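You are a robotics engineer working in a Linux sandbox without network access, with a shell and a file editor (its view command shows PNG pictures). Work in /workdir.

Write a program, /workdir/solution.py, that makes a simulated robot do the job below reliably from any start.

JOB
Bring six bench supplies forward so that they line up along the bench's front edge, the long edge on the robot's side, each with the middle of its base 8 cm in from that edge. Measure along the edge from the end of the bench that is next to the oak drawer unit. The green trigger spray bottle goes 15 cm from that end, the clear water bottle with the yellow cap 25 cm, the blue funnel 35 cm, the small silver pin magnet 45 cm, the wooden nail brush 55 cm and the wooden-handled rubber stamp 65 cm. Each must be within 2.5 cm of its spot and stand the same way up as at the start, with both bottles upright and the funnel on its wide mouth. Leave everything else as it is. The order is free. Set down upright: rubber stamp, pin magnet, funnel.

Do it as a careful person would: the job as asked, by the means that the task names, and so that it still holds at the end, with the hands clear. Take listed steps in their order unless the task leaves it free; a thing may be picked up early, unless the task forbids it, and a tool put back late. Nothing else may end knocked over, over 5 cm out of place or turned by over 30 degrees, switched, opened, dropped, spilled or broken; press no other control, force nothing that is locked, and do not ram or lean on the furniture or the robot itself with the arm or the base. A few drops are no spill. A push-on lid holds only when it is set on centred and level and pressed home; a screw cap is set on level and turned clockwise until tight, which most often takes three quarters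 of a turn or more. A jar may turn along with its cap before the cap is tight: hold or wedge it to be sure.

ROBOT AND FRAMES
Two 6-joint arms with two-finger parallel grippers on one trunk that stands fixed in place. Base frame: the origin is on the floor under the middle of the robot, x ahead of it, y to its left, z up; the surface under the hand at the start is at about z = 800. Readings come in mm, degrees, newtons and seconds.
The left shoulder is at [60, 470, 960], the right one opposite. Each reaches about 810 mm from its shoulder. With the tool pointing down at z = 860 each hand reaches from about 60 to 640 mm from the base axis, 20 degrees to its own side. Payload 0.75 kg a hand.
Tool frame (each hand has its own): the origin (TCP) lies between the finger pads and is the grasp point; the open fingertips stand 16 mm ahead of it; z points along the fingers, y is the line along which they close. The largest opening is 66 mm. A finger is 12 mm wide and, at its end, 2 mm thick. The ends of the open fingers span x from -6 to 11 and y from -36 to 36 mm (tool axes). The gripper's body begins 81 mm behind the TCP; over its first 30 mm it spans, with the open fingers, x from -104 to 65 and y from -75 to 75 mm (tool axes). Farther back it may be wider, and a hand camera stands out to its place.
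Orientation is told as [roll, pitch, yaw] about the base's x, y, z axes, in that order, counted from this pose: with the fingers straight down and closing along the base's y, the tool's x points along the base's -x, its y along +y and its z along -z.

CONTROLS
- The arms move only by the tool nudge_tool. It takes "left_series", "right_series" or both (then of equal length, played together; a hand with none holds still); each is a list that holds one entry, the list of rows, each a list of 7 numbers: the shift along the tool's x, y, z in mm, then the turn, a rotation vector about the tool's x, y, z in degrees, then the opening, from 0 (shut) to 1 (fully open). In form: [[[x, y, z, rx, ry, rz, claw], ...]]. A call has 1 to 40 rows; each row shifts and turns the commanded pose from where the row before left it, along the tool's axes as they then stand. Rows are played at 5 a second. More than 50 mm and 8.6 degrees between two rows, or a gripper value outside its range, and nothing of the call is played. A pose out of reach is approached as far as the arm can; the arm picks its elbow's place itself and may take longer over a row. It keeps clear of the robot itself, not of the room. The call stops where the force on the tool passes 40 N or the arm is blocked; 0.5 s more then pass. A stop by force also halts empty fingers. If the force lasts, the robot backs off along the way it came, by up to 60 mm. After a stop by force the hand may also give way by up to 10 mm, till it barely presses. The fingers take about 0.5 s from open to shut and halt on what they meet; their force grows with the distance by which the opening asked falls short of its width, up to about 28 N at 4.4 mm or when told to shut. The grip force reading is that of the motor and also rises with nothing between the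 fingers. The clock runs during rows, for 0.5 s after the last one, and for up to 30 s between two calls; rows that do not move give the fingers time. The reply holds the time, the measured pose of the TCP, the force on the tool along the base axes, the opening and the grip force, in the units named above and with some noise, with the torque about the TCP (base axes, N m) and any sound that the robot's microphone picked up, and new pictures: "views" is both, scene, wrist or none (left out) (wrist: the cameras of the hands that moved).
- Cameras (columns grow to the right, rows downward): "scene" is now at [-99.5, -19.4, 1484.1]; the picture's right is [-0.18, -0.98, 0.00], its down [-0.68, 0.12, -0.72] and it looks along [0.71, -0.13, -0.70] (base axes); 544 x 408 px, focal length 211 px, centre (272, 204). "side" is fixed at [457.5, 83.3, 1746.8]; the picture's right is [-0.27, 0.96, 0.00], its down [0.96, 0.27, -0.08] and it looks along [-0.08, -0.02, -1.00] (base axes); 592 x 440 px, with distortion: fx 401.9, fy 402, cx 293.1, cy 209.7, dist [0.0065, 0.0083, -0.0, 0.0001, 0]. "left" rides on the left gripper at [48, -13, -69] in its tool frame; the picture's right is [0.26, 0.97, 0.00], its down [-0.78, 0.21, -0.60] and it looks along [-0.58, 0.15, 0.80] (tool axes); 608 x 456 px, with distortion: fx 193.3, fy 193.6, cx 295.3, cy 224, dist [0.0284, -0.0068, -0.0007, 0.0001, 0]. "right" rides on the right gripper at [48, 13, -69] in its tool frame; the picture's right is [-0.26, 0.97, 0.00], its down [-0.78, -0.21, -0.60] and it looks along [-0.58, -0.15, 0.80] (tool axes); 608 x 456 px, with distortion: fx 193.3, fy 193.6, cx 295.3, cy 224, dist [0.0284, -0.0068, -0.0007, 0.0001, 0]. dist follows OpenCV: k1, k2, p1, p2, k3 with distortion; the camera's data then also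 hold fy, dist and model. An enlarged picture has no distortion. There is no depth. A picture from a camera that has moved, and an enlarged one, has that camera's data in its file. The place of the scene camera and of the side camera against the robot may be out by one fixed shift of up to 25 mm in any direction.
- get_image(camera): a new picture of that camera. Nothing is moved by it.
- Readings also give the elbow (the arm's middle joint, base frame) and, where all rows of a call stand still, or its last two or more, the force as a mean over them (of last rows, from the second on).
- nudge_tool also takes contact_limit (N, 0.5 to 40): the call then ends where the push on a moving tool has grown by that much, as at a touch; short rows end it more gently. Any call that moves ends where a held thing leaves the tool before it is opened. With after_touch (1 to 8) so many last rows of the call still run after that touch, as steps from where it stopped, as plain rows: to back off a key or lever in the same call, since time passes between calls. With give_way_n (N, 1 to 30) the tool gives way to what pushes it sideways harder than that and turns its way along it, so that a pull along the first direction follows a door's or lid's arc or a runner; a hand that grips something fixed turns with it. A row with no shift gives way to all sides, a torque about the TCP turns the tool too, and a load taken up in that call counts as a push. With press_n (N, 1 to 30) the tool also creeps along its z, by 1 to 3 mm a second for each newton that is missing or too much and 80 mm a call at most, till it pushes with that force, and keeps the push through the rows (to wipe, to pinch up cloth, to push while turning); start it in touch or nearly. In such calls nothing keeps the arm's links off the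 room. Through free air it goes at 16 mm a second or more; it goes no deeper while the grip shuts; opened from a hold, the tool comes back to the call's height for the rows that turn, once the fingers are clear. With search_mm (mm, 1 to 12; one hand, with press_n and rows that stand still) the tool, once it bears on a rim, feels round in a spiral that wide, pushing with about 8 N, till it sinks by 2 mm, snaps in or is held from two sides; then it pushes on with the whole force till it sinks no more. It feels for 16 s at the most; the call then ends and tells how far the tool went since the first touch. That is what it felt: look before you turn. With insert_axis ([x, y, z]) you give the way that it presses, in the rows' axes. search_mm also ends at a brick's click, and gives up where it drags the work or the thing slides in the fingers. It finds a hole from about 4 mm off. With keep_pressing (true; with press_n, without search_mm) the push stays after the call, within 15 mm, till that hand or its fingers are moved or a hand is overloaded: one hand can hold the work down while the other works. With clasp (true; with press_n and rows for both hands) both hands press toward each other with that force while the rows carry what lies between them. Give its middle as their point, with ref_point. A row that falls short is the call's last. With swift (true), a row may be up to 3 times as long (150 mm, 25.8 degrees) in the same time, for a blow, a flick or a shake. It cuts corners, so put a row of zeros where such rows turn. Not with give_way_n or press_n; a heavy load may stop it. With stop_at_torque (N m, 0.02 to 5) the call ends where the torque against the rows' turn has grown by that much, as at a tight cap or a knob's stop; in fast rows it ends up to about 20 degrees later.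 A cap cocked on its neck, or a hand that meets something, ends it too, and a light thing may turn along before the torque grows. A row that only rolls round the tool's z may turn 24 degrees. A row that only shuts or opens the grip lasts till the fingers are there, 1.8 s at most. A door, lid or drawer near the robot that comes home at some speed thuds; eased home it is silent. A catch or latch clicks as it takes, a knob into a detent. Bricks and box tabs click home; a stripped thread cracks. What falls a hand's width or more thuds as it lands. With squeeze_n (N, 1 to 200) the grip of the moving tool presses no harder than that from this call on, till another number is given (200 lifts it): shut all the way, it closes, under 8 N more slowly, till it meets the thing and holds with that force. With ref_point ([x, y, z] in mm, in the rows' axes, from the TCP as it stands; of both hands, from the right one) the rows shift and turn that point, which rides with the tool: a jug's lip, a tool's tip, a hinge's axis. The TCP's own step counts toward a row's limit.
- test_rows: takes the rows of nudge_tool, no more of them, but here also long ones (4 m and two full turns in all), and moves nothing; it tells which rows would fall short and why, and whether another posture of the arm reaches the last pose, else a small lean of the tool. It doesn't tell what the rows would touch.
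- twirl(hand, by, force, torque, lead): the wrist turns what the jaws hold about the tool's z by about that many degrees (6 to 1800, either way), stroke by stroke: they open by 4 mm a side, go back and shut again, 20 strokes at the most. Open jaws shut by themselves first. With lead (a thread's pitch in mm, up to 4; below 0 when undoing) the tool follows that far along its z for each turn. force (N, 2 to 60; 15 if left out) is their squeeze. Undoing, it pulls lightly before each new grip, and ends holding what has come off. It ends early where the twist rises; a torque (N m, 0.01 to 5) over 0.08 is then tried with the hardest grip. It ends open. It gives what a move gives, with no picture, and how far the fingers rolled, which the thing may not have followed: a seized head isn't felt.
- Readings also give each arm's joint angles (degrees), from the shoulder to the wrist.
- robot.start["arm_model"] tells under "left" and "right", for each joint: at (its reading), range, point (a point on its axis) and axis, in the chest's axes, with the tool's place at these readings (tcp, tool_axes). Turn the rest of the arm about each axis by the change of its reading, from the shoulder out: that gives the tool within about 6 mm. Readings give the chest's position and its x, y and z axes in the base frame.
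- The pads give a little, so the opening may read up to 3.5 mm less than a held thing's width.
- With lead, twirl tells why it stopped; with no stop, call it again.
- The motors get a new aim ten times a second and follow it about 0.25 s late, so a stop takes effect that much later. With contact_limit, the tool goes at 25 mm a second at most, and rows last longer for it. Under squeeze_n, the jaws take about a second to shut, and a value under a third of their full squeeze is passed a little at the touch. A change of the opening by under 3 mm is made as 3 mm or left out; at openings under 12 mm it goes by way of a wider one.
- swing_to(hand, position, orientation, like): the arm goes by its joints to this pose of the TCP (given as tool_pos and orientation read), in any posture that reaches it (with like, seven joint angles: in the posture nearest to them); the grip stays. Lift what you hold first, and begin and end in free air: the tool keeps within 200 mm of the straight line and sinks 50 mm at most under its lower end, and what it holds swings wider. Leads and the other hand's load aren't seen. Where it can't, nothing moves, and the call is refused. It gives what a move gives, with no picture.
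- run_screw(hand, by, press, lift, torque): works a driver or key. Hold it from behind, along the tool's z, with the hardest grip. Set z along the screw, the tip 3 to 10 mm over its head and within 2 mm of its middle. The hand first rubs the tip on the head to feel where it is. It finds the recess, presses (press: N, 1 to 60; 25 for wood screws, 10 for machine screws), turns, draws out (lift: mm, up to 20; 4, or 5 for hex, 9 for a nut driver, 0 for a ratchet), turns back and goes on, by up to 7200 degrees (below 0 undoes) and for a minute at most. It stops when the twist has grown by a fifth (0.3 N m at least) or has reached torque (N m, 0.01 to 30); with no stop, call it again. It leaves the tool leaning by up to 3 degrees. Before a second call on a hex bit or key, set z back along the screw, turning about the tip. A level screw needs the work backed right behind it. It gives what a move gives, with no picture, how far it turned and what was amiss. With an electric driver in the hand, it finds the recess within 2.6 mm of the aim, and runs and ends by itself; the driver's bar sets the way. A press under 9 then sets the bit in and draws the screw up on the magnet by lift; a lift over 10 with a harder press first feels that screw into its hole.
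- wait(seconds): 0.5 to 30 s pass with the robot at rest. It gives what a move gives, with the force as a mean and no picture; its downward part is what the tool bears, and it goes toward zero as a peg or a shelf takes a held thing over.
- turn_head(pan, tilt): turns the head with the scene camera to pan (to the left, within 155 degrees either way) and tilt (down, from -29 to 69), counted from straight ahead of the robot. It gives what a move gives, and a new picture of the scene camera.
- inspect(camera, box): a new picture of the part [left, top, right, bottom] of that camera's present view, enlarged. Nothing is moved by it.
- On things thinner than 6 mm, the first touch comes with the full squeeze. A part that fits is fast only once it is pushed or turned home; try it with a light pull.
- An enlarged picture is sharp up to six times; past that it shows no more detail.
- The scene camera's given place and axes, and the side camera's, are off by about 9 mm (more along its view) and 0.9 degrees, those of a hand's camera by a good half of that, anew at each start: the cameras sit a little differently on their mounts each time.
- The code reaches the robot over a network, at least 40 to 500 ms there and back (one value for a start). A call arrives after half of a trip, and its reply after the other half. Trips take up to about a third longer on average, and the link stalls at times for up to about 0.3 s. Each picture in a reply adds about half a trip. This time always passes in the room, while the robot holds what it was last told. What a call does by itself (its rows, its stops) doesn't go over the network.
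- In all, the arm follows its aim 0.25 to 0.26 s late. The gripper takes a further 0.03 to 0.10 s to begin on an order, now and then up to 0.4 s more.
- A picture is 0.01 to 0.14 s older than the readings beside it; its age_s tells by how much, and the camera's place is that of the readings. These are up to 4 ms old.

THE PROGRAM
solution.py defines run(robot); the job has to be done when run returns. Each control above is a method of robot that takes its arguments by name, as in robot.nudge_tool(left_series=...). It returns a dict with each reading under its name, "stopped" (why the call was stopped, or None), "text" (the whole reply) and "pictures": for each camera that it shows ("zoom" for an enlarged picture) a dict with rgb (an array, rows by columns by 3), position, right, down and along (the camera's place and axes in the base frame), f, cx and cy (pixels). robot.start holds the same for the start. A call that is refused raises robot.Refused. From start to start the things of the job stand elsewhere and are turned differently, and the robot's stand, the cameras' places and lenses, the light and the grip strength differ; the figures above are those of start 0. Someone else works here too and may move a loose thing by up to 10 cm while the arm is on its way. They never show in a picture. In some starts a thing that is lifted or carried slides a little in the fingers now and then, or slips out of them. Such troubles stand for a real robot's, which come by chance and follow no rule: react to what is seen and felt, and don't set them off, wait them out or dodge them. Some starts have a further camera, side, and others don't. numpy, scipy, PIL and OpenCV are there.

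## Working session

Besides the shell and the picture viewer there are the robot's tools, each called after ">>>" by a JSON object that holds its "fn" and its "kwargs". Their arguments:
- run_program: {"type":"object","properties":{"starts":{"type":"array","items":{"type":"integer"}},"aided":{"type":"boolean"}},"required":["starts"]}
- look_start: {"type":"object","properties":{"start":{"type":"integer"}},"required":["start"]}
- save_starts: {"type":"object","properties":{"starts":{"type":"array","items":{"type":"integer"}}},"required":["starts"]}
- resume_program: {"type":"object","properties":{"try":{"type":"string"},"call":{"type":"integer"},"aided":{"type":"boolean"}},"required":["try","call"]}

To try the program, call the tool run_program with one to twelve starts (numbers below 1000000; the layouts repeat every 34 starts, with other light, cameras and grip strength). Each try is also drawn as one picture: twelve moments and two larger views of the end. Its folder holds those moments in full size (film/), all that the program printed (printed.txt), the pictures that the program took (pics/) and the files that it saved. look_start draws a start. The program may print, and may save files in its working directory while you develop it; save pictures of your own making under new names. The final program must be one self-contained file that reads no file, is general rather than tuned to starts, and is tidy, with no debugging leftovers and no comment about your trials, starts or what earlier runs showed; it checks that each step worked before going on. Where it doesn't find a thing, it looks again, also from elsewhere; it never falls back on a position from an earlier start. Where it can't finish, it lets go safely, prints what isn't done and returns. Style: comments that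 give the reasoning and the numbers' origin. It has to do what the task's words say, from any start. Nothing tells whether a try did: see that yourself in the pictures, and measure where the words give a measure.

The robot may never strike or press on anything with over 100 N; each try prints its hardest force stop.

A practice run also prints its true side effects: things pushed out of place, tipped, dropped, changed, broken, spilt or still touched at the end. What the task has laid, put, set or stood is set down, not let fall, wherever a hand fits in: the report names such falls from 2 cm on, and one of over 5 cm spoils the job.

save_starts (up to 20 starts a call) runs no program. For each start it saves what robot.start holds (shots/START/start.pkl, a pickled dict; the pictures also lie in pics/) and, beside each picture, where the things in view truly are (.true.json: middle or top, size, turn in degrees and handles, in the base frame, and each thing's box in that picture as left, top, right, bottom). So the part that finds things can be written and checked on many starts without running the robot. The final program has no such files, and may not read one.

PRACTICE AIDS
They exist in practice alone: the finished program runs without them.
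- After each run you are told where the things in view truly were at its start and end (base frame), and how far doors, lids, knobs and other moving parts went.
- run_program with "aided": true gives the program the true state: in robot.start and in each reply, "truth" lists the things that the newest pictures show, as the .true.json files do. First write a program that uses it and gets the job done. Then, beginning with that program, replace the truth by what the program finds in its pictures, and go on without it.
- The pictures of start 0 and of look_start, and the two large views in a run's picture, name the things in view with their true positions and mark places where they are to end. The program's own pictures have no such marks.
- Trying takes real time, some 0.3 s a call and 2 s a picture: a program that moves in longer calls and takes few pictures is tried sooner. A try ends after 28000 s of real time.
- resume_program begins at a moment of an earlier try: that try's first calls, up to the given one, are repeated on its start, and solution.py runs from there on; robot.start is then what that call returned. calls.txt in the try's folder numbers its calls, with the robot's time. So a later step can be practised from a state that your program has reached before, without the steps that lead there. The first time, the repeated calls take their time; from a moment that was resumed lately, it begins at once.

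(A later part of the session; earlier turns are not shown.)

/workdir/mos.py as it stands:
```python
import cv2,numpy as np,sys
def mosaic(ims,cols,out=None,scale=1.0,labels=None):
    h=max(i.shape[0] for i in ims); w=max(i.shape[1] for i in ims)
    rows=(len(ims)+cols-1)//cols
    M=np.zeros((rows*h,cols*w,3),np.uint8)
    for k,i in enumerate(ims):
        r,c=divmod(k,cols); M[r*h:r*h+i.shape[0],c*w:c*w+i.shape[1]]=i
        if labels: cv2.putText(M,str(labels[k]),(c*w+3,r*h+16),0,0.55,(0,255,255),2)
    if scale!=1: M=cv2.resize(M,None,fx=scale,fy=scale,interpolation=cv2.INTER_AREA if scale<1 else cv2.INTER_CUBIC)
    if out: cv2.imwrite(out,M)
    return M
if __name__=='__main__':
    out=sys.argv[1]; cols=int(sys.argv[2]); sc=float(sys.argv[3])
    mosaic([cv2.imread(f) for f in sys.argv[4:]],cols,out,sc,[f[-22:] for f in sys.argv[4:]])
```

View /workdir/v/a.png

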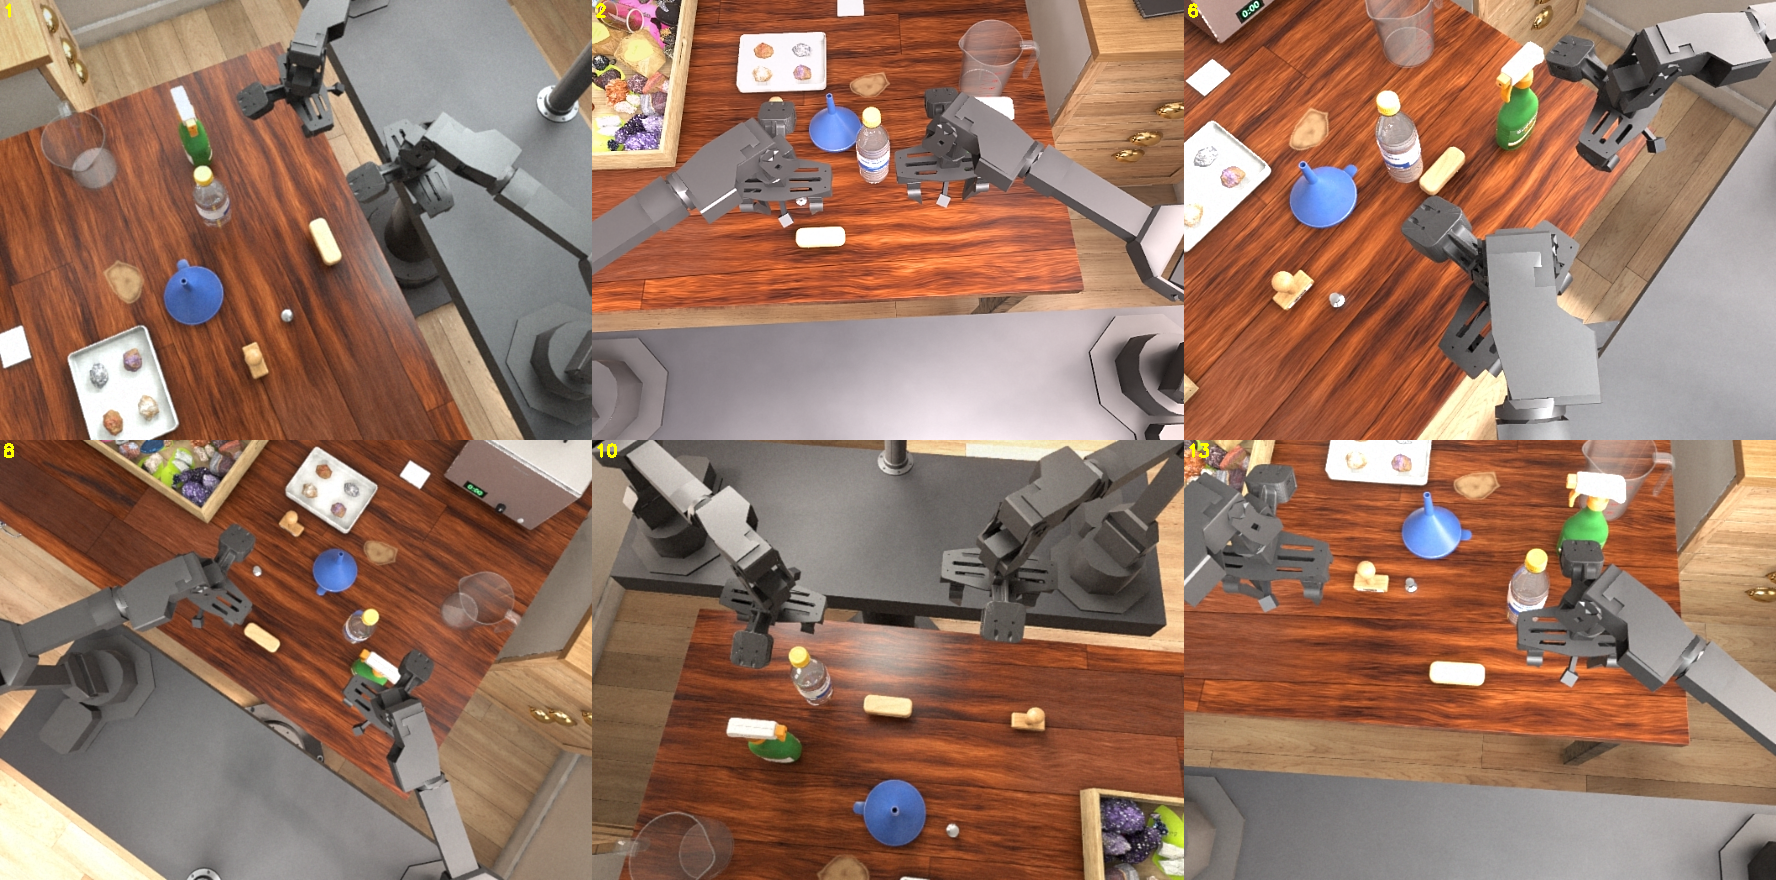

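View /workdir/v/b.png

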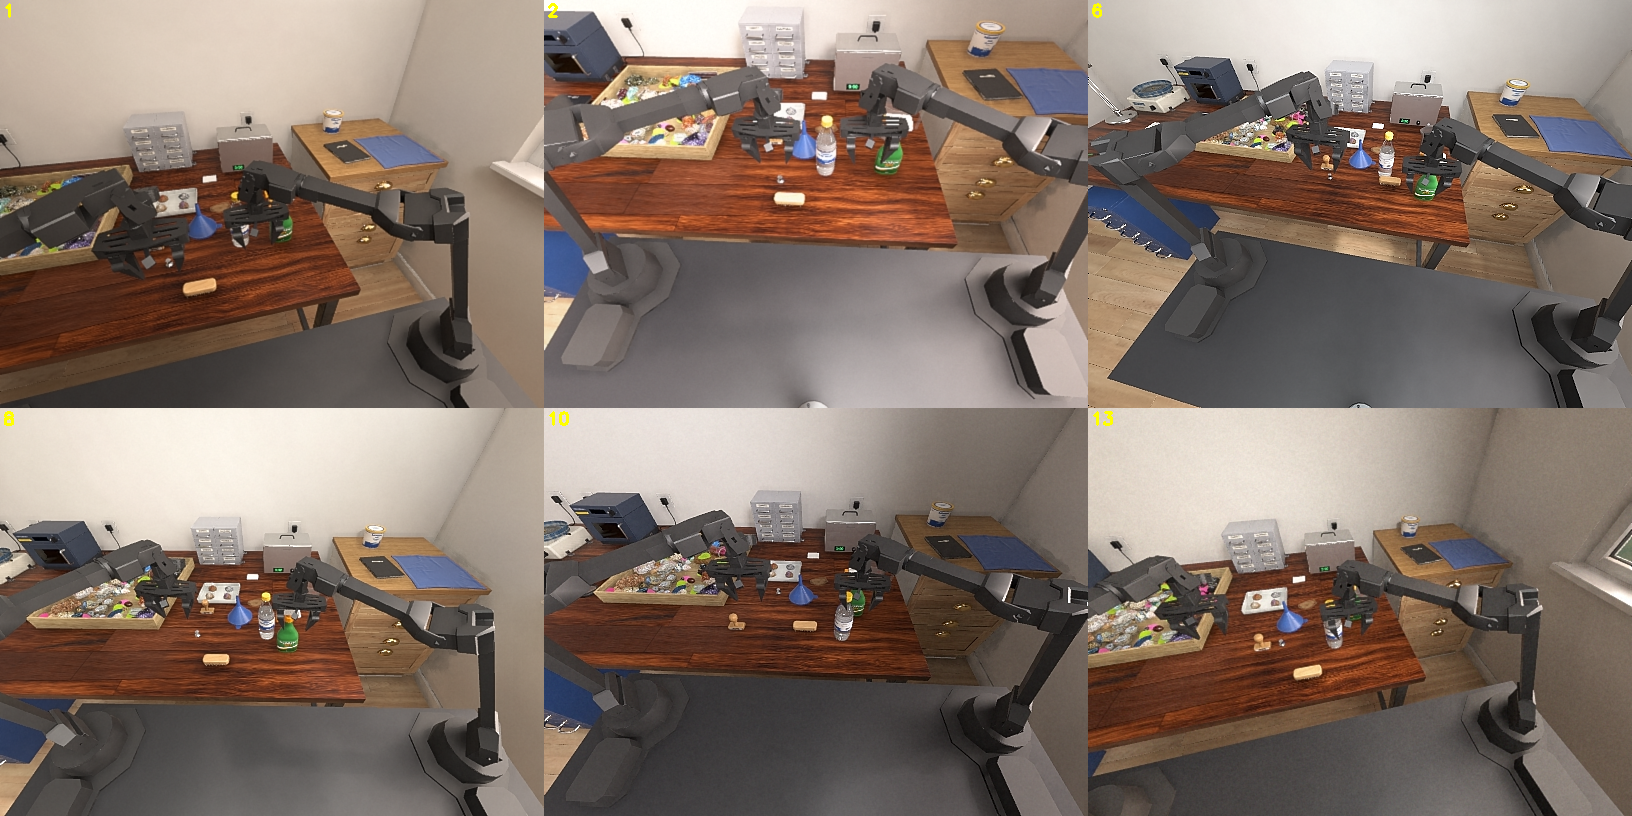

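```bash
cd /workdir; cat > solution.py <<'E'
import numpy as np, pickle, cv2
from scipy.spatial.transform import Rotation as Rot
R0=np.diag([-1.,1,-1])
def pose(r,h):
    return np.array(r[h+'_tool_pos'],float), Rot.from_euler('xyz',r[h+'_orientation'],degrees=True).as_matrix()@R0
def ori(az,tilt):
    return Rot.from_euler('xyz',[0,-tilt,az],degrees=True).as_matrix()@R0
LOG=[]
def run(robot):
    cmd={h:pose(robot.start,h) for h in('left','right')}
    def log(tag,r):
        LOG.append((tag,{h:cmd[h] for h in cmd},dict(r))); return r
    def rows_to(h,p,R,claw,step=30,n=None):
        p0,Ra=cmd[h]; rv=Rot.from_matrix(Ra.T@R).as_rotvec()
        n=n or max(1,int(np.ceil(max(np.linalg.norm(p-p0)/step,np.degrees(np.linalg.norm(rv))/7))))
        rows=[];Rc=Ra
        for i in range(n):
            rows.append([*(Rc.T@(p-p0)/n),*np.degrees(rv/n),claw]); Rc=Rc@Rot.from_rotvec(rv/n).as_matrix()
        cmd[h]=(np.array(p,float),R)
        return [[float(v) for v in r] for r in rows]
    def go(h,p,R,claw=1,views='none',tag=''):
        r=robot.nudge_tool(**{h+'_series':[rows_to(h,np.array(p,float),R,claw)]},views=views)
        q,Rm=pose(r,h)
        print(tag,h,'t',r['time'],'err',(q-cmd[h][0]).round(1),Rot.from_matrix(Rm@cmd[h][1].T).as_rotvec(degrees=True).round(1),'F',r[h+'_wrist_force'],r[h+'_joint angles'],r['stopped'])
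        return log(tag,r)
    log('start',robot.start)
    for i in range(3): go('left',*cmd['left'],tag='still')
    go('left',[330,450,1100],ori(0,0),tag='park'); r=go('right',[330,-450,1100],ori(0,0),tag='park')
    print(r['text'])
    r=log('head',robot.turn_head(pan=5,tilt=48)); print(r['text'][-600:]); print(r.keys())
    T={t['name']:t for t in r['truth']} if isinstance(r['truth'],list) else None
    if T is None: print(r['truth']); return
    for n,t in T.items():
        if 'box' in t and n!='laminate bench':
            b=t['box'];cx,cy=(b[0]+b[2])/2,(b[1]+b[3])/2
            z=log('zoom '+n,robot.inspect(camera='scene',box=[int(cx-45),int(cy-34),int(cx+45),int(cy+34)]))
    print({k:(v if k!='rgb' else v.shape) for k,v in z['pictures']['zoom'].items()}); print(z['text']); print(z.keys())
    def look(h,name,z,tilt,back):
        c=np.array(T[name]['centre']);c[2]=z
        sh=np.array([60,470 if h=='left' else -470]); az=np.degrees(np.arctan2(c[1]-sh[1],c[0]-sh[0]))
        R=ori(az,tilt)
        p=c-R[:,2]*back
        go(h,[p[0],p[1],max(cmd[h][0][2],p[2])],R,tag='over')
        go(h,p,R,views='wrist',tag='look '+name)
        log('wz '+name,robot.inspect(camera=h,box=[150,115,450,340]))
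        go(h,[p[0],p[1],1100],R,tag='up')
    look('right','trigger spray bottle',965,75,90)
    look('right','water bottle',990,70,70)
    go('right',[330,-450,1100],ori(0,0),tag='park')
    look('left','funnel',905,55,70)
    look('left','steel pin magnet',815,25,70)
    look('left','rubber stamp',860,20,70)
    look('left','nail brush',820,0,100)
    pickle.dump(LOG,open('log.pkl','wb'))
E
```

```text
(no output)
```

>>> {"fn": "run_program", "kwargs": {"starts": [0], "aided": true}}

```text
start 0: the program crashed; ended at 10 s after 6 calls; force stops 0; side effects: none; picture: runs/003_start0/film.png
truly, at the start (base frame, mm): nail brush middle [438.0, 161.0, 817.0], turned -90.0 degrees; laminate bench middle [810.0, 750.0, 400.0], turned -90.0 degrees; rubber stamp middle [488.0, 177.0, 839.0], turned -90.0 degrees; steel pin magnet middle [618.0, 276.0, 813.0], turned 164.0 degrees; trigger spray bottle middle [487.0, -179.0, 912.0], turned -90.0 degrees; water bottle middle [550.0, -10.0, 906.0], turned -90.0 degrees; funnel middle [669.0, 150.0, 862.0], turned 0.0 degrees; spray bottle trigger middle [487.0, -148.0, 980.0], turned to -0.0 degrees (shut 0.0, open 20.0); lid middle [550.0, -10.0, 1010.0], turned -90.0 degrees
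truly, at the end (base frame, mm): nail brush middle [438.0, 161.0, 817.0], turned -90.0 degrees; laminate bench middle [810.0, 750.0, 400.0], turned -90.0 degrees; rubber stamp middle [488.0, 177.0, 839.0], turned -90.0 degrees; steel pin magnet middle [618.0, 276.0, 813.0], turned 164.0 degrees; trigger spray bottle middle [487.0, -179.0, 912.0], turned -90.0 degrees; water bottle middle [550.0, -10.0, 906.0], turned -90.0 degrees; funnel middle [669.0, 150.0, 862.0], turned 0.0 degrees; spray bottle trigger middle [487.0, -148.0, 980.0], turned to -0.0 degrees (shut 0.0, open 20.0); big amethyst cluster middle [612.0, 527.0, 829.0], turned -90.0 degrees; small bismuth bar middle [603.0, 599.0, 812.0], turned -90.0 degrees; pale amethyst middle [659.0, 509.0, 829.0], turned -90.0 degrees; bismuth crystal middle [622.0, 606.0, 816.0], turned -90.0 degrees; long dark amethyst middle [655.0, 559.0, 824.0], turned -90.0 degrees; green bismuth note middle [624.0, 620.0, 808.0], its own corners [[601.0, 643.0, 809.0], [596.0, 601.0, 808.0], [648.0, 593.0, 808.0], [646.0, 647.0, 808.0]], 100% lying open
truly, parts that move: spray bottle trigger turns from 0 (shut) to 20 (open) degrees: -0 at the start, -0 to -0 on the way, -0 at the end
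 -15.8, 0.0, 99.6, 0.6, 96.8, 3.9] None
park right t 8.5 err [ 0.2  0.2 -4.3] [ 0.7  0.7 -0. ] F [9.0, 1.6, -0.2] [3.7, -16.0, 0.0, 100.1, 0.8, 96.5, 3.8] None
time: 8.5
left_tool_pos: [331.1, 450.8, 1097.9]
left_orientation: [-0.6, 0.6, 0.3]
left_wrist_force: [3.2, -1.3, -1.1]
left_wrist_torque: [0.05, -0.33, 0.06]
left_width: 66.1
left_grip_force: 0.1
left_joint angles: [3.6, -15.8, 0.0, 99.6, 0.7, 96.8, 3.8]
left_elbow: [35.8, 472.0, 1264.9]
right_tool_pos: [330.2, -449.8, 1095.7]
right_orientation: [0.7, 0.7, 0.0]
right_wrist_force: [9.0, 1.6, -0.2]
right_wrist_torque: [-0.1, -0.47, -0.07]
right_width: 66.1
right_grip_force: 0.0
right_joint angles: [3.7, -16.0, 0.0, 100.1, 0.8, 96.5, 3.8]
right_elbow: [35.0, -471.8, 1265.0]
right joints allow a turn about the tool's z of: [170.0, -170.0]
chest position: [-0.2, 0.0, 959.9]
chest axes: [[1.0, 0.0, 0.0], [0.0, 1.0, 0.0], [0.0, 0.0, 1.0]]
head pan, tilt: [-10.3, 44.1]
4, -0.9, -1.5]
left_wrist_torque: [0.07, -0.31, 0.06]
left_width: 66.1
left_grip_force: 0.0
left_joint angles: [3.6, -15.8, 0.0, 99.6, 0.7, 96.9, 3.8]
left_elbow: [35.0, 472.0, 1264.9]
right_tool_pos: [329.8, -450.6, 1095.7]
right_orientation: [0.8, 0.7, -0.1]
right_wrist_force: [9.6, 1.6, -0.1]
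right_wrist_torque: [-0.11, -0.44, 0.0]
right_width: 66.1
right_grip_force: 0.0
right_joint angles: [3.5, -16.0, 0.0, 100.1, 0.8, 96.6, 3.7]
right_elbow: [35.0, -471.8, 1265.0]
chest position: [-0.2, 0.0, 959.9]
chest axes: [[1.0, 0.0, 0.0], [0.0, 1.0, 0.0], [0.0, 0.0, 1.0]]
head pan, tilt: [5.0, 48.0]
dict_keys(['stopped', 'text', 'time', 'left_tool_pos', 'left_orientation', 'left_wrist_force', 'left_wrist_torque', 'left_width', 'left_grip_force', 'left_joint angles', 'left_elbow', 'right_tool_pos', 'right_orientation', 'right_wrist_force', 'right_wrist_torque', 'right_width', 'right_grip_force', 'right_joint angles', 'right_elbow', 'chest position', 'chest axes', 'head pan, tilt', 'truth', 'pictures'])
Traceback (most recent call last):
  File "solution.py", line 37, in run
    print({k:(v if k!='rgb' else v.shape) for k,v in z['pictures']['zoom'].items()}); print(z['text']); print(z.keys())
                                                     ^
UnboundLocalError: cannot access local variable 'z' where it is not associated with a value
```

```bash
cd /workdir; ls runs/003_start0 runs/003_start0/pics; head -5 runs/003_start0/printed.txt; cat runs/003_start0/calls.txt | cut -c1-200
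python3 - <<'E'
s=open('solution.py').read()
s=s.replace("""        if 'box' in t and n!='laminate bench':
            b=t['box'];cx,cy=(b[0]+b[2])/2,(b[1]+b[3])/2
""","""        if n in('nail brush','rubber stamp','steel pin magnet','trigger spray bottle','water bottle','funnel'):
            P=r['pictures']['scene'];d=np.array(t['centre'])-P['position'];cx=P['cx']+P['f']*d@P['right']/(d@P['along']);cy=P['cy']+P['f']*d@P['down']/(d@P['along'])
""").replace("print(r['text'][-600:]); print(r.keys())","print(r['truth'][0])").replace("    print(r['text'])\n","").replace("print(z['text']); print(z.keys())","print(z['text'][:200])")
open('solution.py','w').write(s)
E
```

```text
runs/003_start0:
calls.txt
film
film.png
pics
printed.txt
solution.py

runs/003_start0/pics:
000_left.json
000_left.png
000_right.json
000_right.png
000_scene.json
000_scene.png
000_side.json
000_side.png
007_scene.json
007_scene.png
still left t 0.8 err [0.4 0.5 0. ] [ 0.1 -0.1 -0. ] F [-1.7, 1.7, -3.3] [49.7, 4.1, 0.0, 81.7, -0.2, 94.9, 49.6] None
still left t 1.6 err [0.4 0.4 0.1] [ 0.1 -0.1 -0. ] F [-0.4, 3.1, -2.0] [49.7, 4.1, 0.0, 81.7, -0.2, 94.9, 49.6] None
still left t 2.5 err [0.4 0.4 0.1] [ 0.1 -0.1 -0. ] F [-1.0, 2.2, -2.3] [49.7, 4.1, 0.0, 81.7, -0.2, 94.9, 49.6] None
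park left t 5.1 err [ 1.2 -0.2 -2.7] [-0.5  0.6  0.1] F [3.5, -0.6, -1.5] [3.8, -15.8, 0.0, 99.6, 0.6, 96.8, 3.9] None
park right t 8.5 err [ 0.2  0.2 -4.3] [ 0.7  0.7 -0. ] F [9.0, 1.6, -0.2] [3.7, -16.0, 0.0, 100.1, 0.8, 96.5, 3.8] None
1 0.8 s nudge_tool
2 1.6 s nudge_tool
3 2.5 s nudge_tool
4 5.1 s nudge_tool
5 8.5 s nudge_tool
6 9.8 s turn_head
```

>>> {"fn": "run_program", "kwargs": {"starts": [0], "aided": true}}

```text
start 0: the program ran to its end; ended at 48 s after 37 calls; force stops 0; side effects: none; picture: runs/004_start0/film.png
truly, at the start (base frame, mm): nail brush middle [438.0, 161.0, 817.0], turned -90.0 degrees; laminate bench middle [810.0, 750.0, 400.0], turned -90.0 degrees; rubber stamp middle [488.0, 177.0, 839.0], turned -90.0 degrees; steel pin magnet middle [618.0, 276.0, 813.0], turned 164.0 degrees; trigger spray bottle middle [487.0, -179.0, 912.0], turned -90.0 degrees; water bottle middle [550.0, -10.0, 906.0], turned -90.0 degrees; funnel middle [669.0, 150.0, 862.0], turned 0.0 degrees; spray bottle trigger middle [487.0, -148.0, 980.0], turned to -0.0 degrees (shut 0.0, open 20.0); lid middle [550.0, -10.0, 1010.0], turned -90.0 degrees
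truly, at the end (base frame, mm): nail brush middle [438.0, 161.0, 817.0], turned -90.0 degrees; laminate bench middle [810.0, 750.0, 400.0], turned -90.0 degrees; rubber stamp middle [488.0, 177.0, 839.0], turned -90.0 degrees; steel pin magnet middle [618.0, 276.0, 813.0], turned 164.0 degrees; trigger spray bottle middle [487.0, -179.0, 912.0], turned -90.0 degrees; water bottle middle [550.0, -10.0, 906.0], turned -90.0 degrees; funnel middle [669.0, 150.0, 862.0], turned 0.0 degrees; spray bottle trigger middle [487.0, -148.0, 980.0], turned to -0.0 degrees (shut 0.0, open 20.0); lid middle [550.0, -10.0, 1010.0], turned -90.0 degrees; measuring jug middle [750.0, -220.0, 872.0], turned -90.0 degrees
truly, parts that move: spray bottle trigger turns from 0 (shut) to 20 (open) degrees: -0 at the start, -0 to -0 on the way, -0 at the end
.0, 'cx': 368.0, 'cy': 426.0, 'age_s': 0.023, 'rgb': (408, 544, 3)}
6.00 times; it has an f, cx and cy of its own
over right t 14.0 err [-1.2 -4.1  7.8] [ 0.9 -0.2 -0.4] F [0.5, 1.0, 8.2] [33.7, -20.3, 0.0, 130.7, -3.9, -6.2, 4.3] None
look trigger spray bottle right t 15.4 err [-1.3  1.7 10.9] [ 0.8 -0.6 -0. ] F [2.6, 0.8, 8.8] [34.7, -5.8, 0.0, 142.1, 0.7, -32.3, -0.2] None
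up right t 17.1 err [ -4.5   0.7 -10. ] [-0.3  1.   0.2] F [1.6, 0.7, -10.9] [34.8, -19.0, 0.0, 132.1, 2.0, -7.2, -1.6] None
over right t 18.8 err [-34.  -67.2   4.1] [ 1.8 -1.5 -3.2] F [-13.3, -9.0, -4.3] [40.5, 0.3, 0.0, 108.1, 21.7, -0.7, -21.2] None
look water bottle right t 20.6 err [-26.3 -59.7  20.5] [ 2.4 -3.4 -2.7] F [2.3, 2.2, 12.8] [40.7, 8.1, 0.0, 114.1, 1.5, -16.3, -1.9] None
up right t 22.2 err [-29.6 -61.2 -17.7] [ 0.4 -0.  -2.8] F [-1.3, 1.3, -10.5] [40.7, 3.0, 0.0, 107.9, 7.0, -1.1, -6.7] None
park right t 23.0 err [141.6 332.6 -15.2] [ 25.1 -66.8  34.7] F [3.6, 4.1, -8.6] [40.6, 2.5, 0.0, 107.8, 8.0, -0.4, -7.4] None
over left t 26.4 err [-1.   3.5 -2.6] [-0.2  1.   0.5] F [-16.9, 8.3, -5.2] [27.4, 21.6, 0.0, 68.9, 0.3, 35.3, 0.3] None
look funnel left t 28.3 err [1.5 1.1 4.9] [-0.5 -0.1  0.1] F [3.6, -2.3, 5.6] [27.5, 28.9, 0.0, 86.8, 1.4, 9.1, -1.1] None
up left t 30.4 err [  2.3  -2.1 -25.9] [0.6 2.1 0.1] F [-0.4, 0.2, -9.0] [27.7, 23.7, 0.0, 69.3, 0.3, 34.3, 0.1] None
over left t 32.0 err [-0.2 -2.1  1. ] [-0.5  0.3  0. ] F [-22.7, 7.5, -11.7] [19.2, 26.9, 0.0, 47.3, 0.5, 80.9, 0.2] None
look steel pin magnet left t 34.2 err [ 1.7 -0.9  5.1] [-0.4  0.   0.2] F [3.9, -1.4, 5.5] [19.1, 30.7, 0.0, 83.4, 0.4, 40.8, -0.2] None
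up left t 36.7 err [-0.4 -0.4 -2.6] [-0.4  0.3 -0. ] F [-22.1, 6.7, -12.7] [19.1, 26.6, 0.0, 48.5, 0.5, 80.2, -0.1] None
over left t 38.5 err [ 4.3 -2.2 -9.7] [0.4 1.1 0.2] F [16.3, -9.9, 4.7] [34.2, 15.8, 0.0, 65.3, 0.2, 80.1, 0.0] None
look rubber stamp left t 40.3 err [0.3 0.5 7. ] [-0.3 -0.1  0.2] F [3.0, -0.9, 5.7] [34.3, 17.2, 0.0, 94.0, 0.2, 48.5, 0.0] None
up left t 42.4 err [  0.2  -1.5 -14.7] [0.6 1.4 0.1] F [-3.6, 1.9, -9.1] [34.4, 15.0, 0.0, 67.3, 0.3, 79.3, 0.1] None
over left t 43.6 err [0.5 2.1 1.3] [-0.5 -0.3  0.4] F [-19.4, 16.2, -15.0] [38.9, 32.2, 0.0, 34.5, 0.2, 112.9, 0.0] None
look nail brush left t 45.5 err [0.8 1.4 6. ] [-0.4 -0.2  0.1] F [2.1, -2.1, 4.9] [39.0, 28.4, 0.0, 75.1, 0.2, 76.1, -0.3] None
up left t 47.5 err [ 0.6  1.7 -0.4] [-0.2  0.  -0.1] F [-20.1, 16.1, -14.8] [39.0, 32.6, 0.0, 34.0, 0.2, 113.3, -0.4] None
```

```bash
cd /workdir; python3 - <<'E'
import pickle,cv2
from mos import mosaic
L=pickle.load(open('runs/004_start0/log.pkl','rb'))
for tag,c,r in L:
    extra=[l for l in r['text'].split('\n') if not l.startswith(('left_','right_','time','chest','head'))]
    if extra: print(tag,r.get('time'),extra)
ims=[r['pictures']['zoom']['rgb'][...,::-1] for t,c,r in L if t.startswith('zoom')]
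mosaic(ims,3,'v/a.png')
ims=[list(r['pictures'].values())[0]['rgb'][...,::-1] for t,c,r in L if t.startswith('look')]
mosaic(ims,3,'v/b.png')
print([r['truth'][:2] for t,c,r in L if t.startswith('look')][0])
E
```

```text
still 0.8 ["left joints allow a turn about the tool's z of: [220.0, -120.0]"]
still 1.6 ["left joints allow a turn about the tool's z of: [220.0, -120.0]"]
still 2.5 ["left joints allow a turn about the tool's z of: [220.0, -120.0]"]
park 5.1 ["left joints allow a turn about the tool's z of: [170.0, -170.0]"]
park 8.5 ["right joints allow a turn about the tool's z of: [170.0, -170.0]"]
zoom nail brush None ['6.00 times; it has an f, cx and cy of its own']
zoom rubber stamp None ['6.00 times; it has an f, cx and cy of its own']
zoom steel pin magnet None ['6.00 times; it has an f, cx and cy of its own']
zoom trigger spray bottle None ['6.00 times; it has an f, cx and cy of its own']
zoom water bottle None ['6.00 times; it has an f, cx and cy of its own']
zoom funnel None ['6.00 times; it has an f, cx and cy of its own']
over 14.0 ["right joints allow a turn about the tool's z of: [180.0, -180.0]"]
look trigger spray bottle 15.4 ["right joints allow a turn about the tool's z of: [170.0, -170.0]"]
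wz trigger spray bottle None ['2.04 times; it has an f, cx and cy of its own']
up 17.1 ["right joints allow a turn about the tool's z of: [180.0, -180.0]"]
over 18.8 ["right hand out of reach, approached as far as the arm can: row 5 (row 5: the arm can't take that pose from this posture; short by 13.0 mm and 1.0 degrees)", "right joints allow a turn about the tool's z of: [320.0, -210.0]"]
look water bottle 20.6 ["right joints allow a turn about the tool's z of: [170.0, -170.0]"]
wz water bottle None ['2.04 times; it has an f, cx and cy of its own']
up 22.2 ["right joints allow a turn about the tool's z of: [280.0, -230.0]"]
park 23.0 ["right hand out of reach, approached as far as the arm can: row 1 (row 1: the arm can't take that pose from this posture; short by 27.0 mm and 5.0 degrees)", "right joints allow a turn about the tool's z of: [300.0, -250.0]"]
over 26.4 ["left joints allow a turn about the tool's z of: [170.0, -170.0]"]
look funnel 28.3 ["left joints allow a turn about the tool's z of: [180.0, -180.0]"]
wz funnel None ['2.04 times; it has an f, cx and cy of its own']
up 30.4 ["left joints allow a turn about the tool's z of: [170.0, -170.0]"]
over 32.0 ["left joints allow a turn about the tool's z of: [170.0, -170.0]"]
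look steel pin magnet 34.2 ["left joints allow a turn about the tool's z of: [170.0, -170.0]"]
wz steel pin magnet None ['2.04 times; it has an f, cx and cy of its own']
up 36.7 ["left joints allow a turn about the tool's z of: [170.0, -170.0]"]
over 38.5 ["left joints allow a turn about the tool's z of: [170.0, -170.0]"]
look rubber stamp 40.3 ["left joints allow a turn about the tool's z of: [170.0, -170.0]"]
wz rubber stamp None ['2.04 times; it has an f, cx and cy of its own']
up 42.4 ["left joints allow a turn about the tool's z of: [170.0, -170.0]"]
over 43.6 ["left joints allow a turn about the tool's z of: [170.0, -170.0]"]
look nail brush 45.5 ["left joints allow a turn about the tool's z of: [170.0, -170.0]"]
wz nail brush None ['2.04 times; it has an f, cx and cy of its own']
up 47.5 ["left joints allow a turn about the tool's z of: [170.0, -170.0]"]
[{'name': 'nail brush', 'centre': [438.0, 161.0, 817.0], 'size': [95.0, 36.0, 34.0], 'yaw': -90.0, 'tilt': 0, 'foot_top_z': [800.0, 834.0]}, {'name': 'laminate bench', 'centre': [810.0, 750.0, 400.0], 'size': [2200.0, 1080.0, 800.0], 'yaw': -90.0, 'tilt': 0, 'foot_top_z': [0.0, 800.0]}]
```

View /workdir/v/a.png

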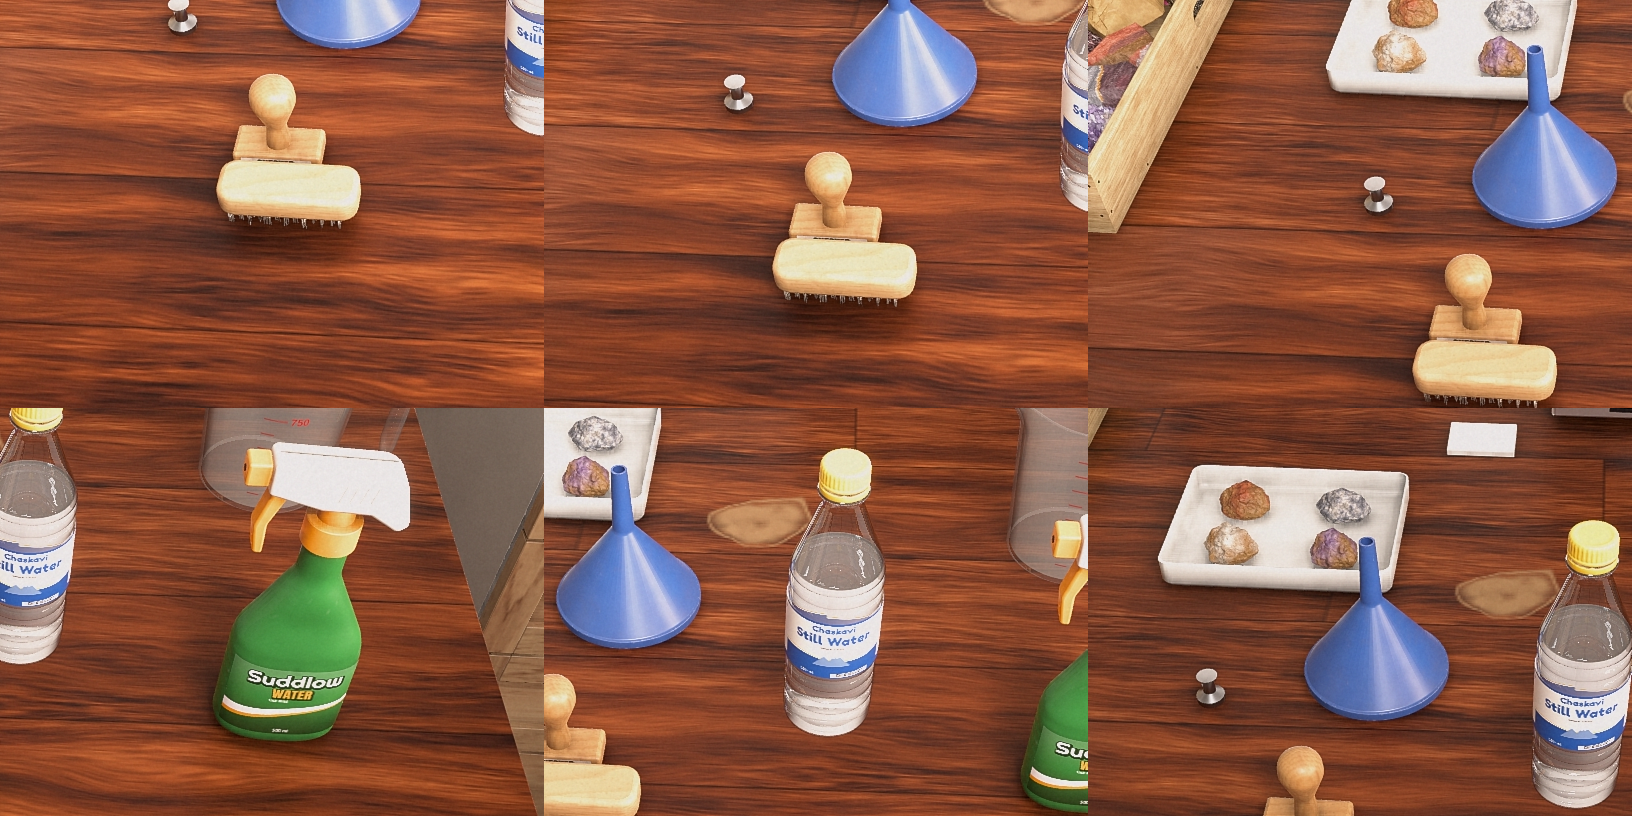

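View /workdir/v/b.png

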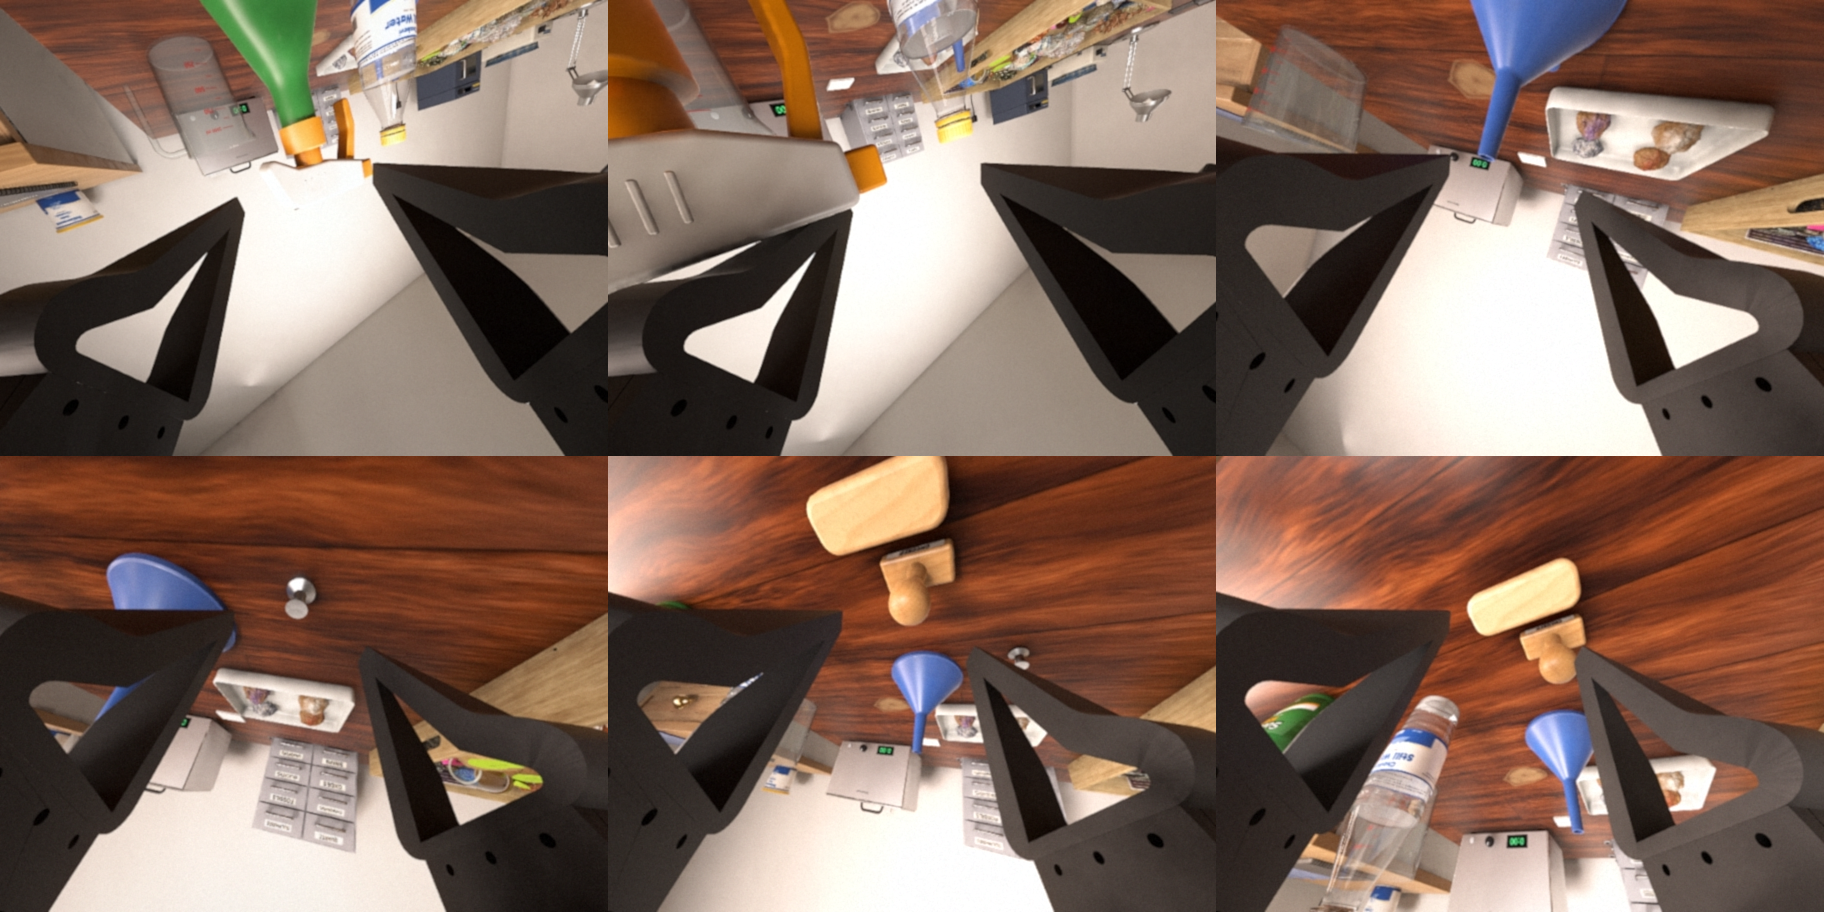

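```bash
cd /workdir; cat > kin.py <<'E'
import numpy as np
from scipy.spatial.transform import Rotation as Rot
R0=np.diag([-1.,1,-1])
SIGN={'left':-1,'right':1}
L1=np.hypot(300,60);OFF=np.degrees(np.arctan2(60,300));L2=300.;L3=200.
def Rz(a): a=np.radians(a);c,s=np.cos(a),np.sin(a);return np.array([[c,-s,0],[s,c,0],[0,0,1.]])
def Ry(a): a=np.radians(a);c,s=np.cos(a),np.sin(a);return np.array([[c,0,s],[0,1.,0],[-s,0,c]])
def sh(h): return np.array([60,-470*SIGN[h],960.])
def pose(r,h):
    return np.array(r[h+'_tool_pos'],float), Rot.from_euler('xyz',r[h+'_orientation'],degrees=True).as_matrix()@R0
def ori(az,tilt): return Rz(az)@Ry(180-tilt)
def jr(r,h):
    j=r[h+'_joint angles'];s=SIGN[h]
    return np.array([s*j[0],j[1],j[3],s*j[4],j[5],s*j[6]])
def fk(h,q):
    A=Rz(q[0]);e=sh(h)+A@Ry(q[1]+OFF)[:,2]*L1;F=A@Ry(q[1]+q[2]);w=e+F[:,2]*L2
    R=F@Rz(q[3])@Ry(q[4])@Rz(q[5]);return w+R[:,2]*L3,R
def ik(h,p,R):
    w=p-R[:,2]*L3-sh(h);az=np.degrees(np.arctan2(w[1],w[0]));r=np.hypot(w[0],w[1]);d=np.linalg.norm(w)
    if d>L1+L2: return None
    a=np.degrees(np.arctan2(r,w[2]));b=np.degrees(np.arccos((L1*L1+d*d-L2*L2)/(2*L1*d)));c=np.degrees(np.arccos((L2*L2+d*d-L1*L1)/(2*L2*d)))
    q1=a-b-OFF;q2=a+c-q1;M=(Rz(az)@Ry(q1+q2)).T@R
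    return np.array([az,q1,q2,*np.degrees([np.arctan2(M[1,2],M[0,2]),np.arccos(M[2,2]),np.arctan2(M[2,1],-M[2,0])])])
E
python3 - <<'E'
import pickle
from kin import *
np.set_printoptions(precision=1,suppress=True,linewidth=200)
L=pickle.load(open('runs/004_start0/log.pkl','rb'))
prev=None
for tag,c,r in L:
    if 'time' not in r or r['time'] is None: continue
    h='left'
    q=jr(r,h);p,R=fk(h,q);pm,Rm=pose(r,h)
    if prev is not None and np.abs(q-prev).max()>1:
        print(tag[:10].ljust(10),'fkerr',p-pm,'dq',q-prev,'q-qc',q-ik(h,*c[h]))
    prev=q
E
```

```text
park       fkerr [0.1 0.4 0. ] dq [ 45.8 -19.9  17.9  -0.6   1.8  45.9] q-qc [ 0.3  0.6 -0.1 -0.4 -0.1  0.5]
over       fkerr [ 0.4  0.1 -0.2] dq [-24.   37.6 -30.7   0.4 -61.6   3. ] q-qc [ 0.3 -0.1  0.3 -0.3  0.6 -0.3]
look funne fkerr [ 0.6 -0.3 -0.7] dq [ -0.1   7.3  17.9  -1.1 -26.2   1.4] q-qc [ 0.2 -0.1 -0.6 -1.4  0.5  1.1]
up         fkerr [ 0.7  0.1 -0.4] dq [ -0.2  -5.2 -17.5   1.1  25.2  -1.2] q-qc [ 0.   2.   0.7 -0.3 -0.4 -0.1]
over       fkerr [ 0.4 -0.1 -0.3] dq [  8.5   3.2 -22.   -0.2  46.6  -0.1] q-qc [-0.   0.4 -0.9 -0.5  0.6 -0.2]
look steel fkerr [ 0.3 -0.   0.2] dq [  0.1   3.8  36.1   0.1 -40.1   0.4] q-qc [ 0.1 -0.1 -1.  -0.4  0.9  0.2]
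up         fkerr [ 0.3 -0.6 -0.6] dq [  0.   -4.1 -34.9  -0.1  39.4  -0.1] q-qc [ 0.1  0.1  0.3 -0.5 -0.1  0.1]
over       fkerr [ 0.9 -0.1 -0.9] dq [-15.1 -10.8  16.8   0.3  -0.1  -0.1] q-qc [ 0.2  1.8 -0.8 -0.2  0.2 -0. ]
look rubbe fkerr [ 0.2 -0.4 -0. ] dq [ -0.1   1.4  28.7   0.  -31.6   0. ] q-qc [ 0.1 -0.6 -0.5 -0.2  0.8 -0. ]
up         fkerr [ 0.3 -0.1 -0.6] dq [ -0.1  -2.2 -26.7  -0.1  30.8  -0.1] q-qc [-0.   1.   1.2 -0.3 -0.6 -0.1]
over       fkerr [ 0.5  0.2 -0.7] dq [ -4.5  17.2 -32.8   0.1  33.6   0.1] q-qc [ 0.4 -0.8  1.3 -0.2 -0.9 -0. ]
look nail  fkerr [ 0.5 -0.4 -0.7] dq [ -0.1  -3.8  40.6   0.  -36.8   0.3] q-qc [ 0.3 -0.5 -0.2 -0.2  0.3  0.3]
up         fkerr [ 0.1 -0.2 -0. ] dq [  0.    4.2 -41.1   0.   37.2   0.1] q-qc [ 0.3 -0.4  0.8 -0.2 -0.5  0.4]
```

```bash
cd /workdir; python3 - <<'E'
import pickle,cv2,numpy as np
from mos import mosaic
ims=[]
for s in range(0,24):
    p=pickle.load(open(f'shots/{s}/start.pkl','rb'))['pictures']['left']['rgb'][110:260,170:430,::-1].copy()
    for x,y in((233,156),(367,193)): cv2.drawMarker(p,(x-170,y-110),(0,255,0),cv2.MARKER_CROSS,8)
    ims.append(p)
mosaic(ims,6,'v/a.png',labels=range(24))
E
```

```text
(no output)
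```

View /workdir/v/a.png

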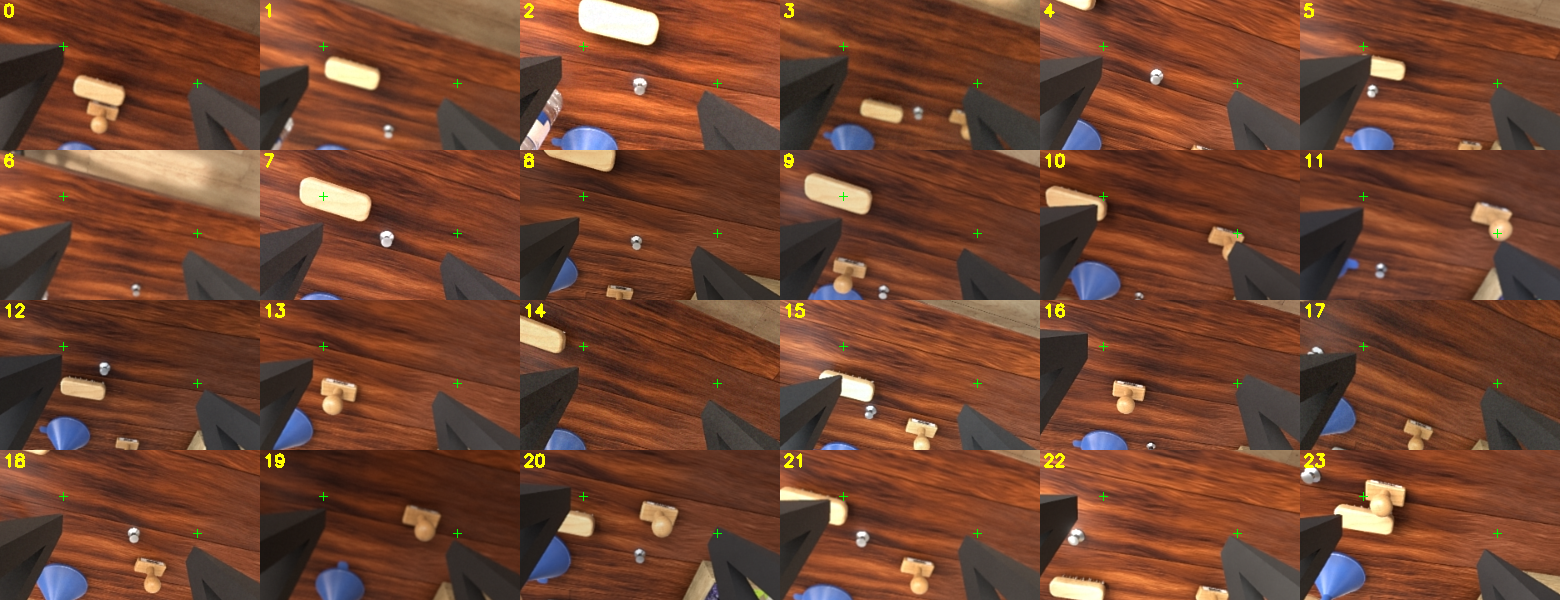

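```bash
cd /workdir; cat kin.py > solution.py; cat >> solution.py <<'E'
import pickle
LOG=[]
def run(robot):
    cmd={h:pose(robot.start,h) for h in('left','right')}
    def log(tag,r):
        LOG.append((tag,dict(cmd),dict(r))); return r
    def rows_to(h,p,R,claw,step=30,n=None):
        p0,Ra=cmd[h]; rv=Rot.from_matrix(Ra.T@R).as_rotvec()
        n=n or max(1,int(np.ceil(max(np.linalg.norm(p-p0)/step,np.degrees(np.linalg.norm(rv))/7))))
        rows=[];Rc=Ra
        for i in range(n):
            rows.append([*(Rc.T@(p-p0)/n),*np.degrees(rv/n),claw]); Rc=Rc@Rot.from_rotvec(rv/n).as_matrix()
        cmd[h]=(np.array(p,float),R)
        return [[float(v) for v in r] for r in rows]
    def go(h,p,R,claw=1,views='none',tag='',n=None):
        return log(tag,robot.nudge_tool(**{h+'_series':[rows_to(h,np.array(p,float),R,claw,n=n)]},views=views))
    log('start',robot.start)
    for h in cmd:
        s=SIGN[h]
        go(h,[cmd[h][0][0],cmd[h][0][1],1085],cmd[h][1],tag='up')
        go(h,[400,-430*s,1130],ori(5*s,45),tag='park')
        for c in (1,.5,0):
            go(h,*cmd[h],claw=c,n=4,views='wrist',tag=f'finger {h} {c}')
        go(h,*cmd[h],claw=1,n=3)
    r=log('head',robot.turn_head(pan=5,tilt=48))
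    P=r['pictures']['scene']
    def px(x):
        d=np.array(x)-P['position'];return np.array([P['cx']+P['f']*(d@P['right'])/(d@P['along']),P['cy']+P['f']*(d@P['down'])/(d@P['along'])])
    B=np.array([px(x) for x in[(190,-440,800),(190,480,800),(740,480,800),(740,-400,800),(680,-300,1030),(680,100,1030)]])
    lo,hi=B.min(0),B.max(0)
    nx=int(np.ceil((hi[0]-lo[0])/130));ny=int(np.ceil((hi[1]-lo[1])/98))
    for j in range(ny):
        for i in range(nx):
            x,y=int(lo[0])+i*130,int(lo[1])+j*98
            log('tile',robot.inspect(camera='scene',box=[x,y,x+136,y+102]))
    for t in r['truth']:
        if t['name'] in('nail brush','rubber stamp','steel pin magnet','trigger spray bottle','water bottle','funnel'):
            x,y=px(t['centre']).astype(int).tolist()
            log('zoom '+t['name'],robot.inspect(camera='scene',box=[x-46,y-34,x+46,y+35]))
    h='left'
    p=np.array([580,300,1000.]);R=ori(-18,30)
    go(h,p,R,tag='fr')
    for ax in(2,0,1):
        for d in [-4]*4+[4]*8+[-4]*4:
            p[ax]+=d; go(h,p,R,tag='fr%d'%ax)
    pickle.dump(LOG,open('log.pkl','wb'))
E
```

```text
(no output)
```

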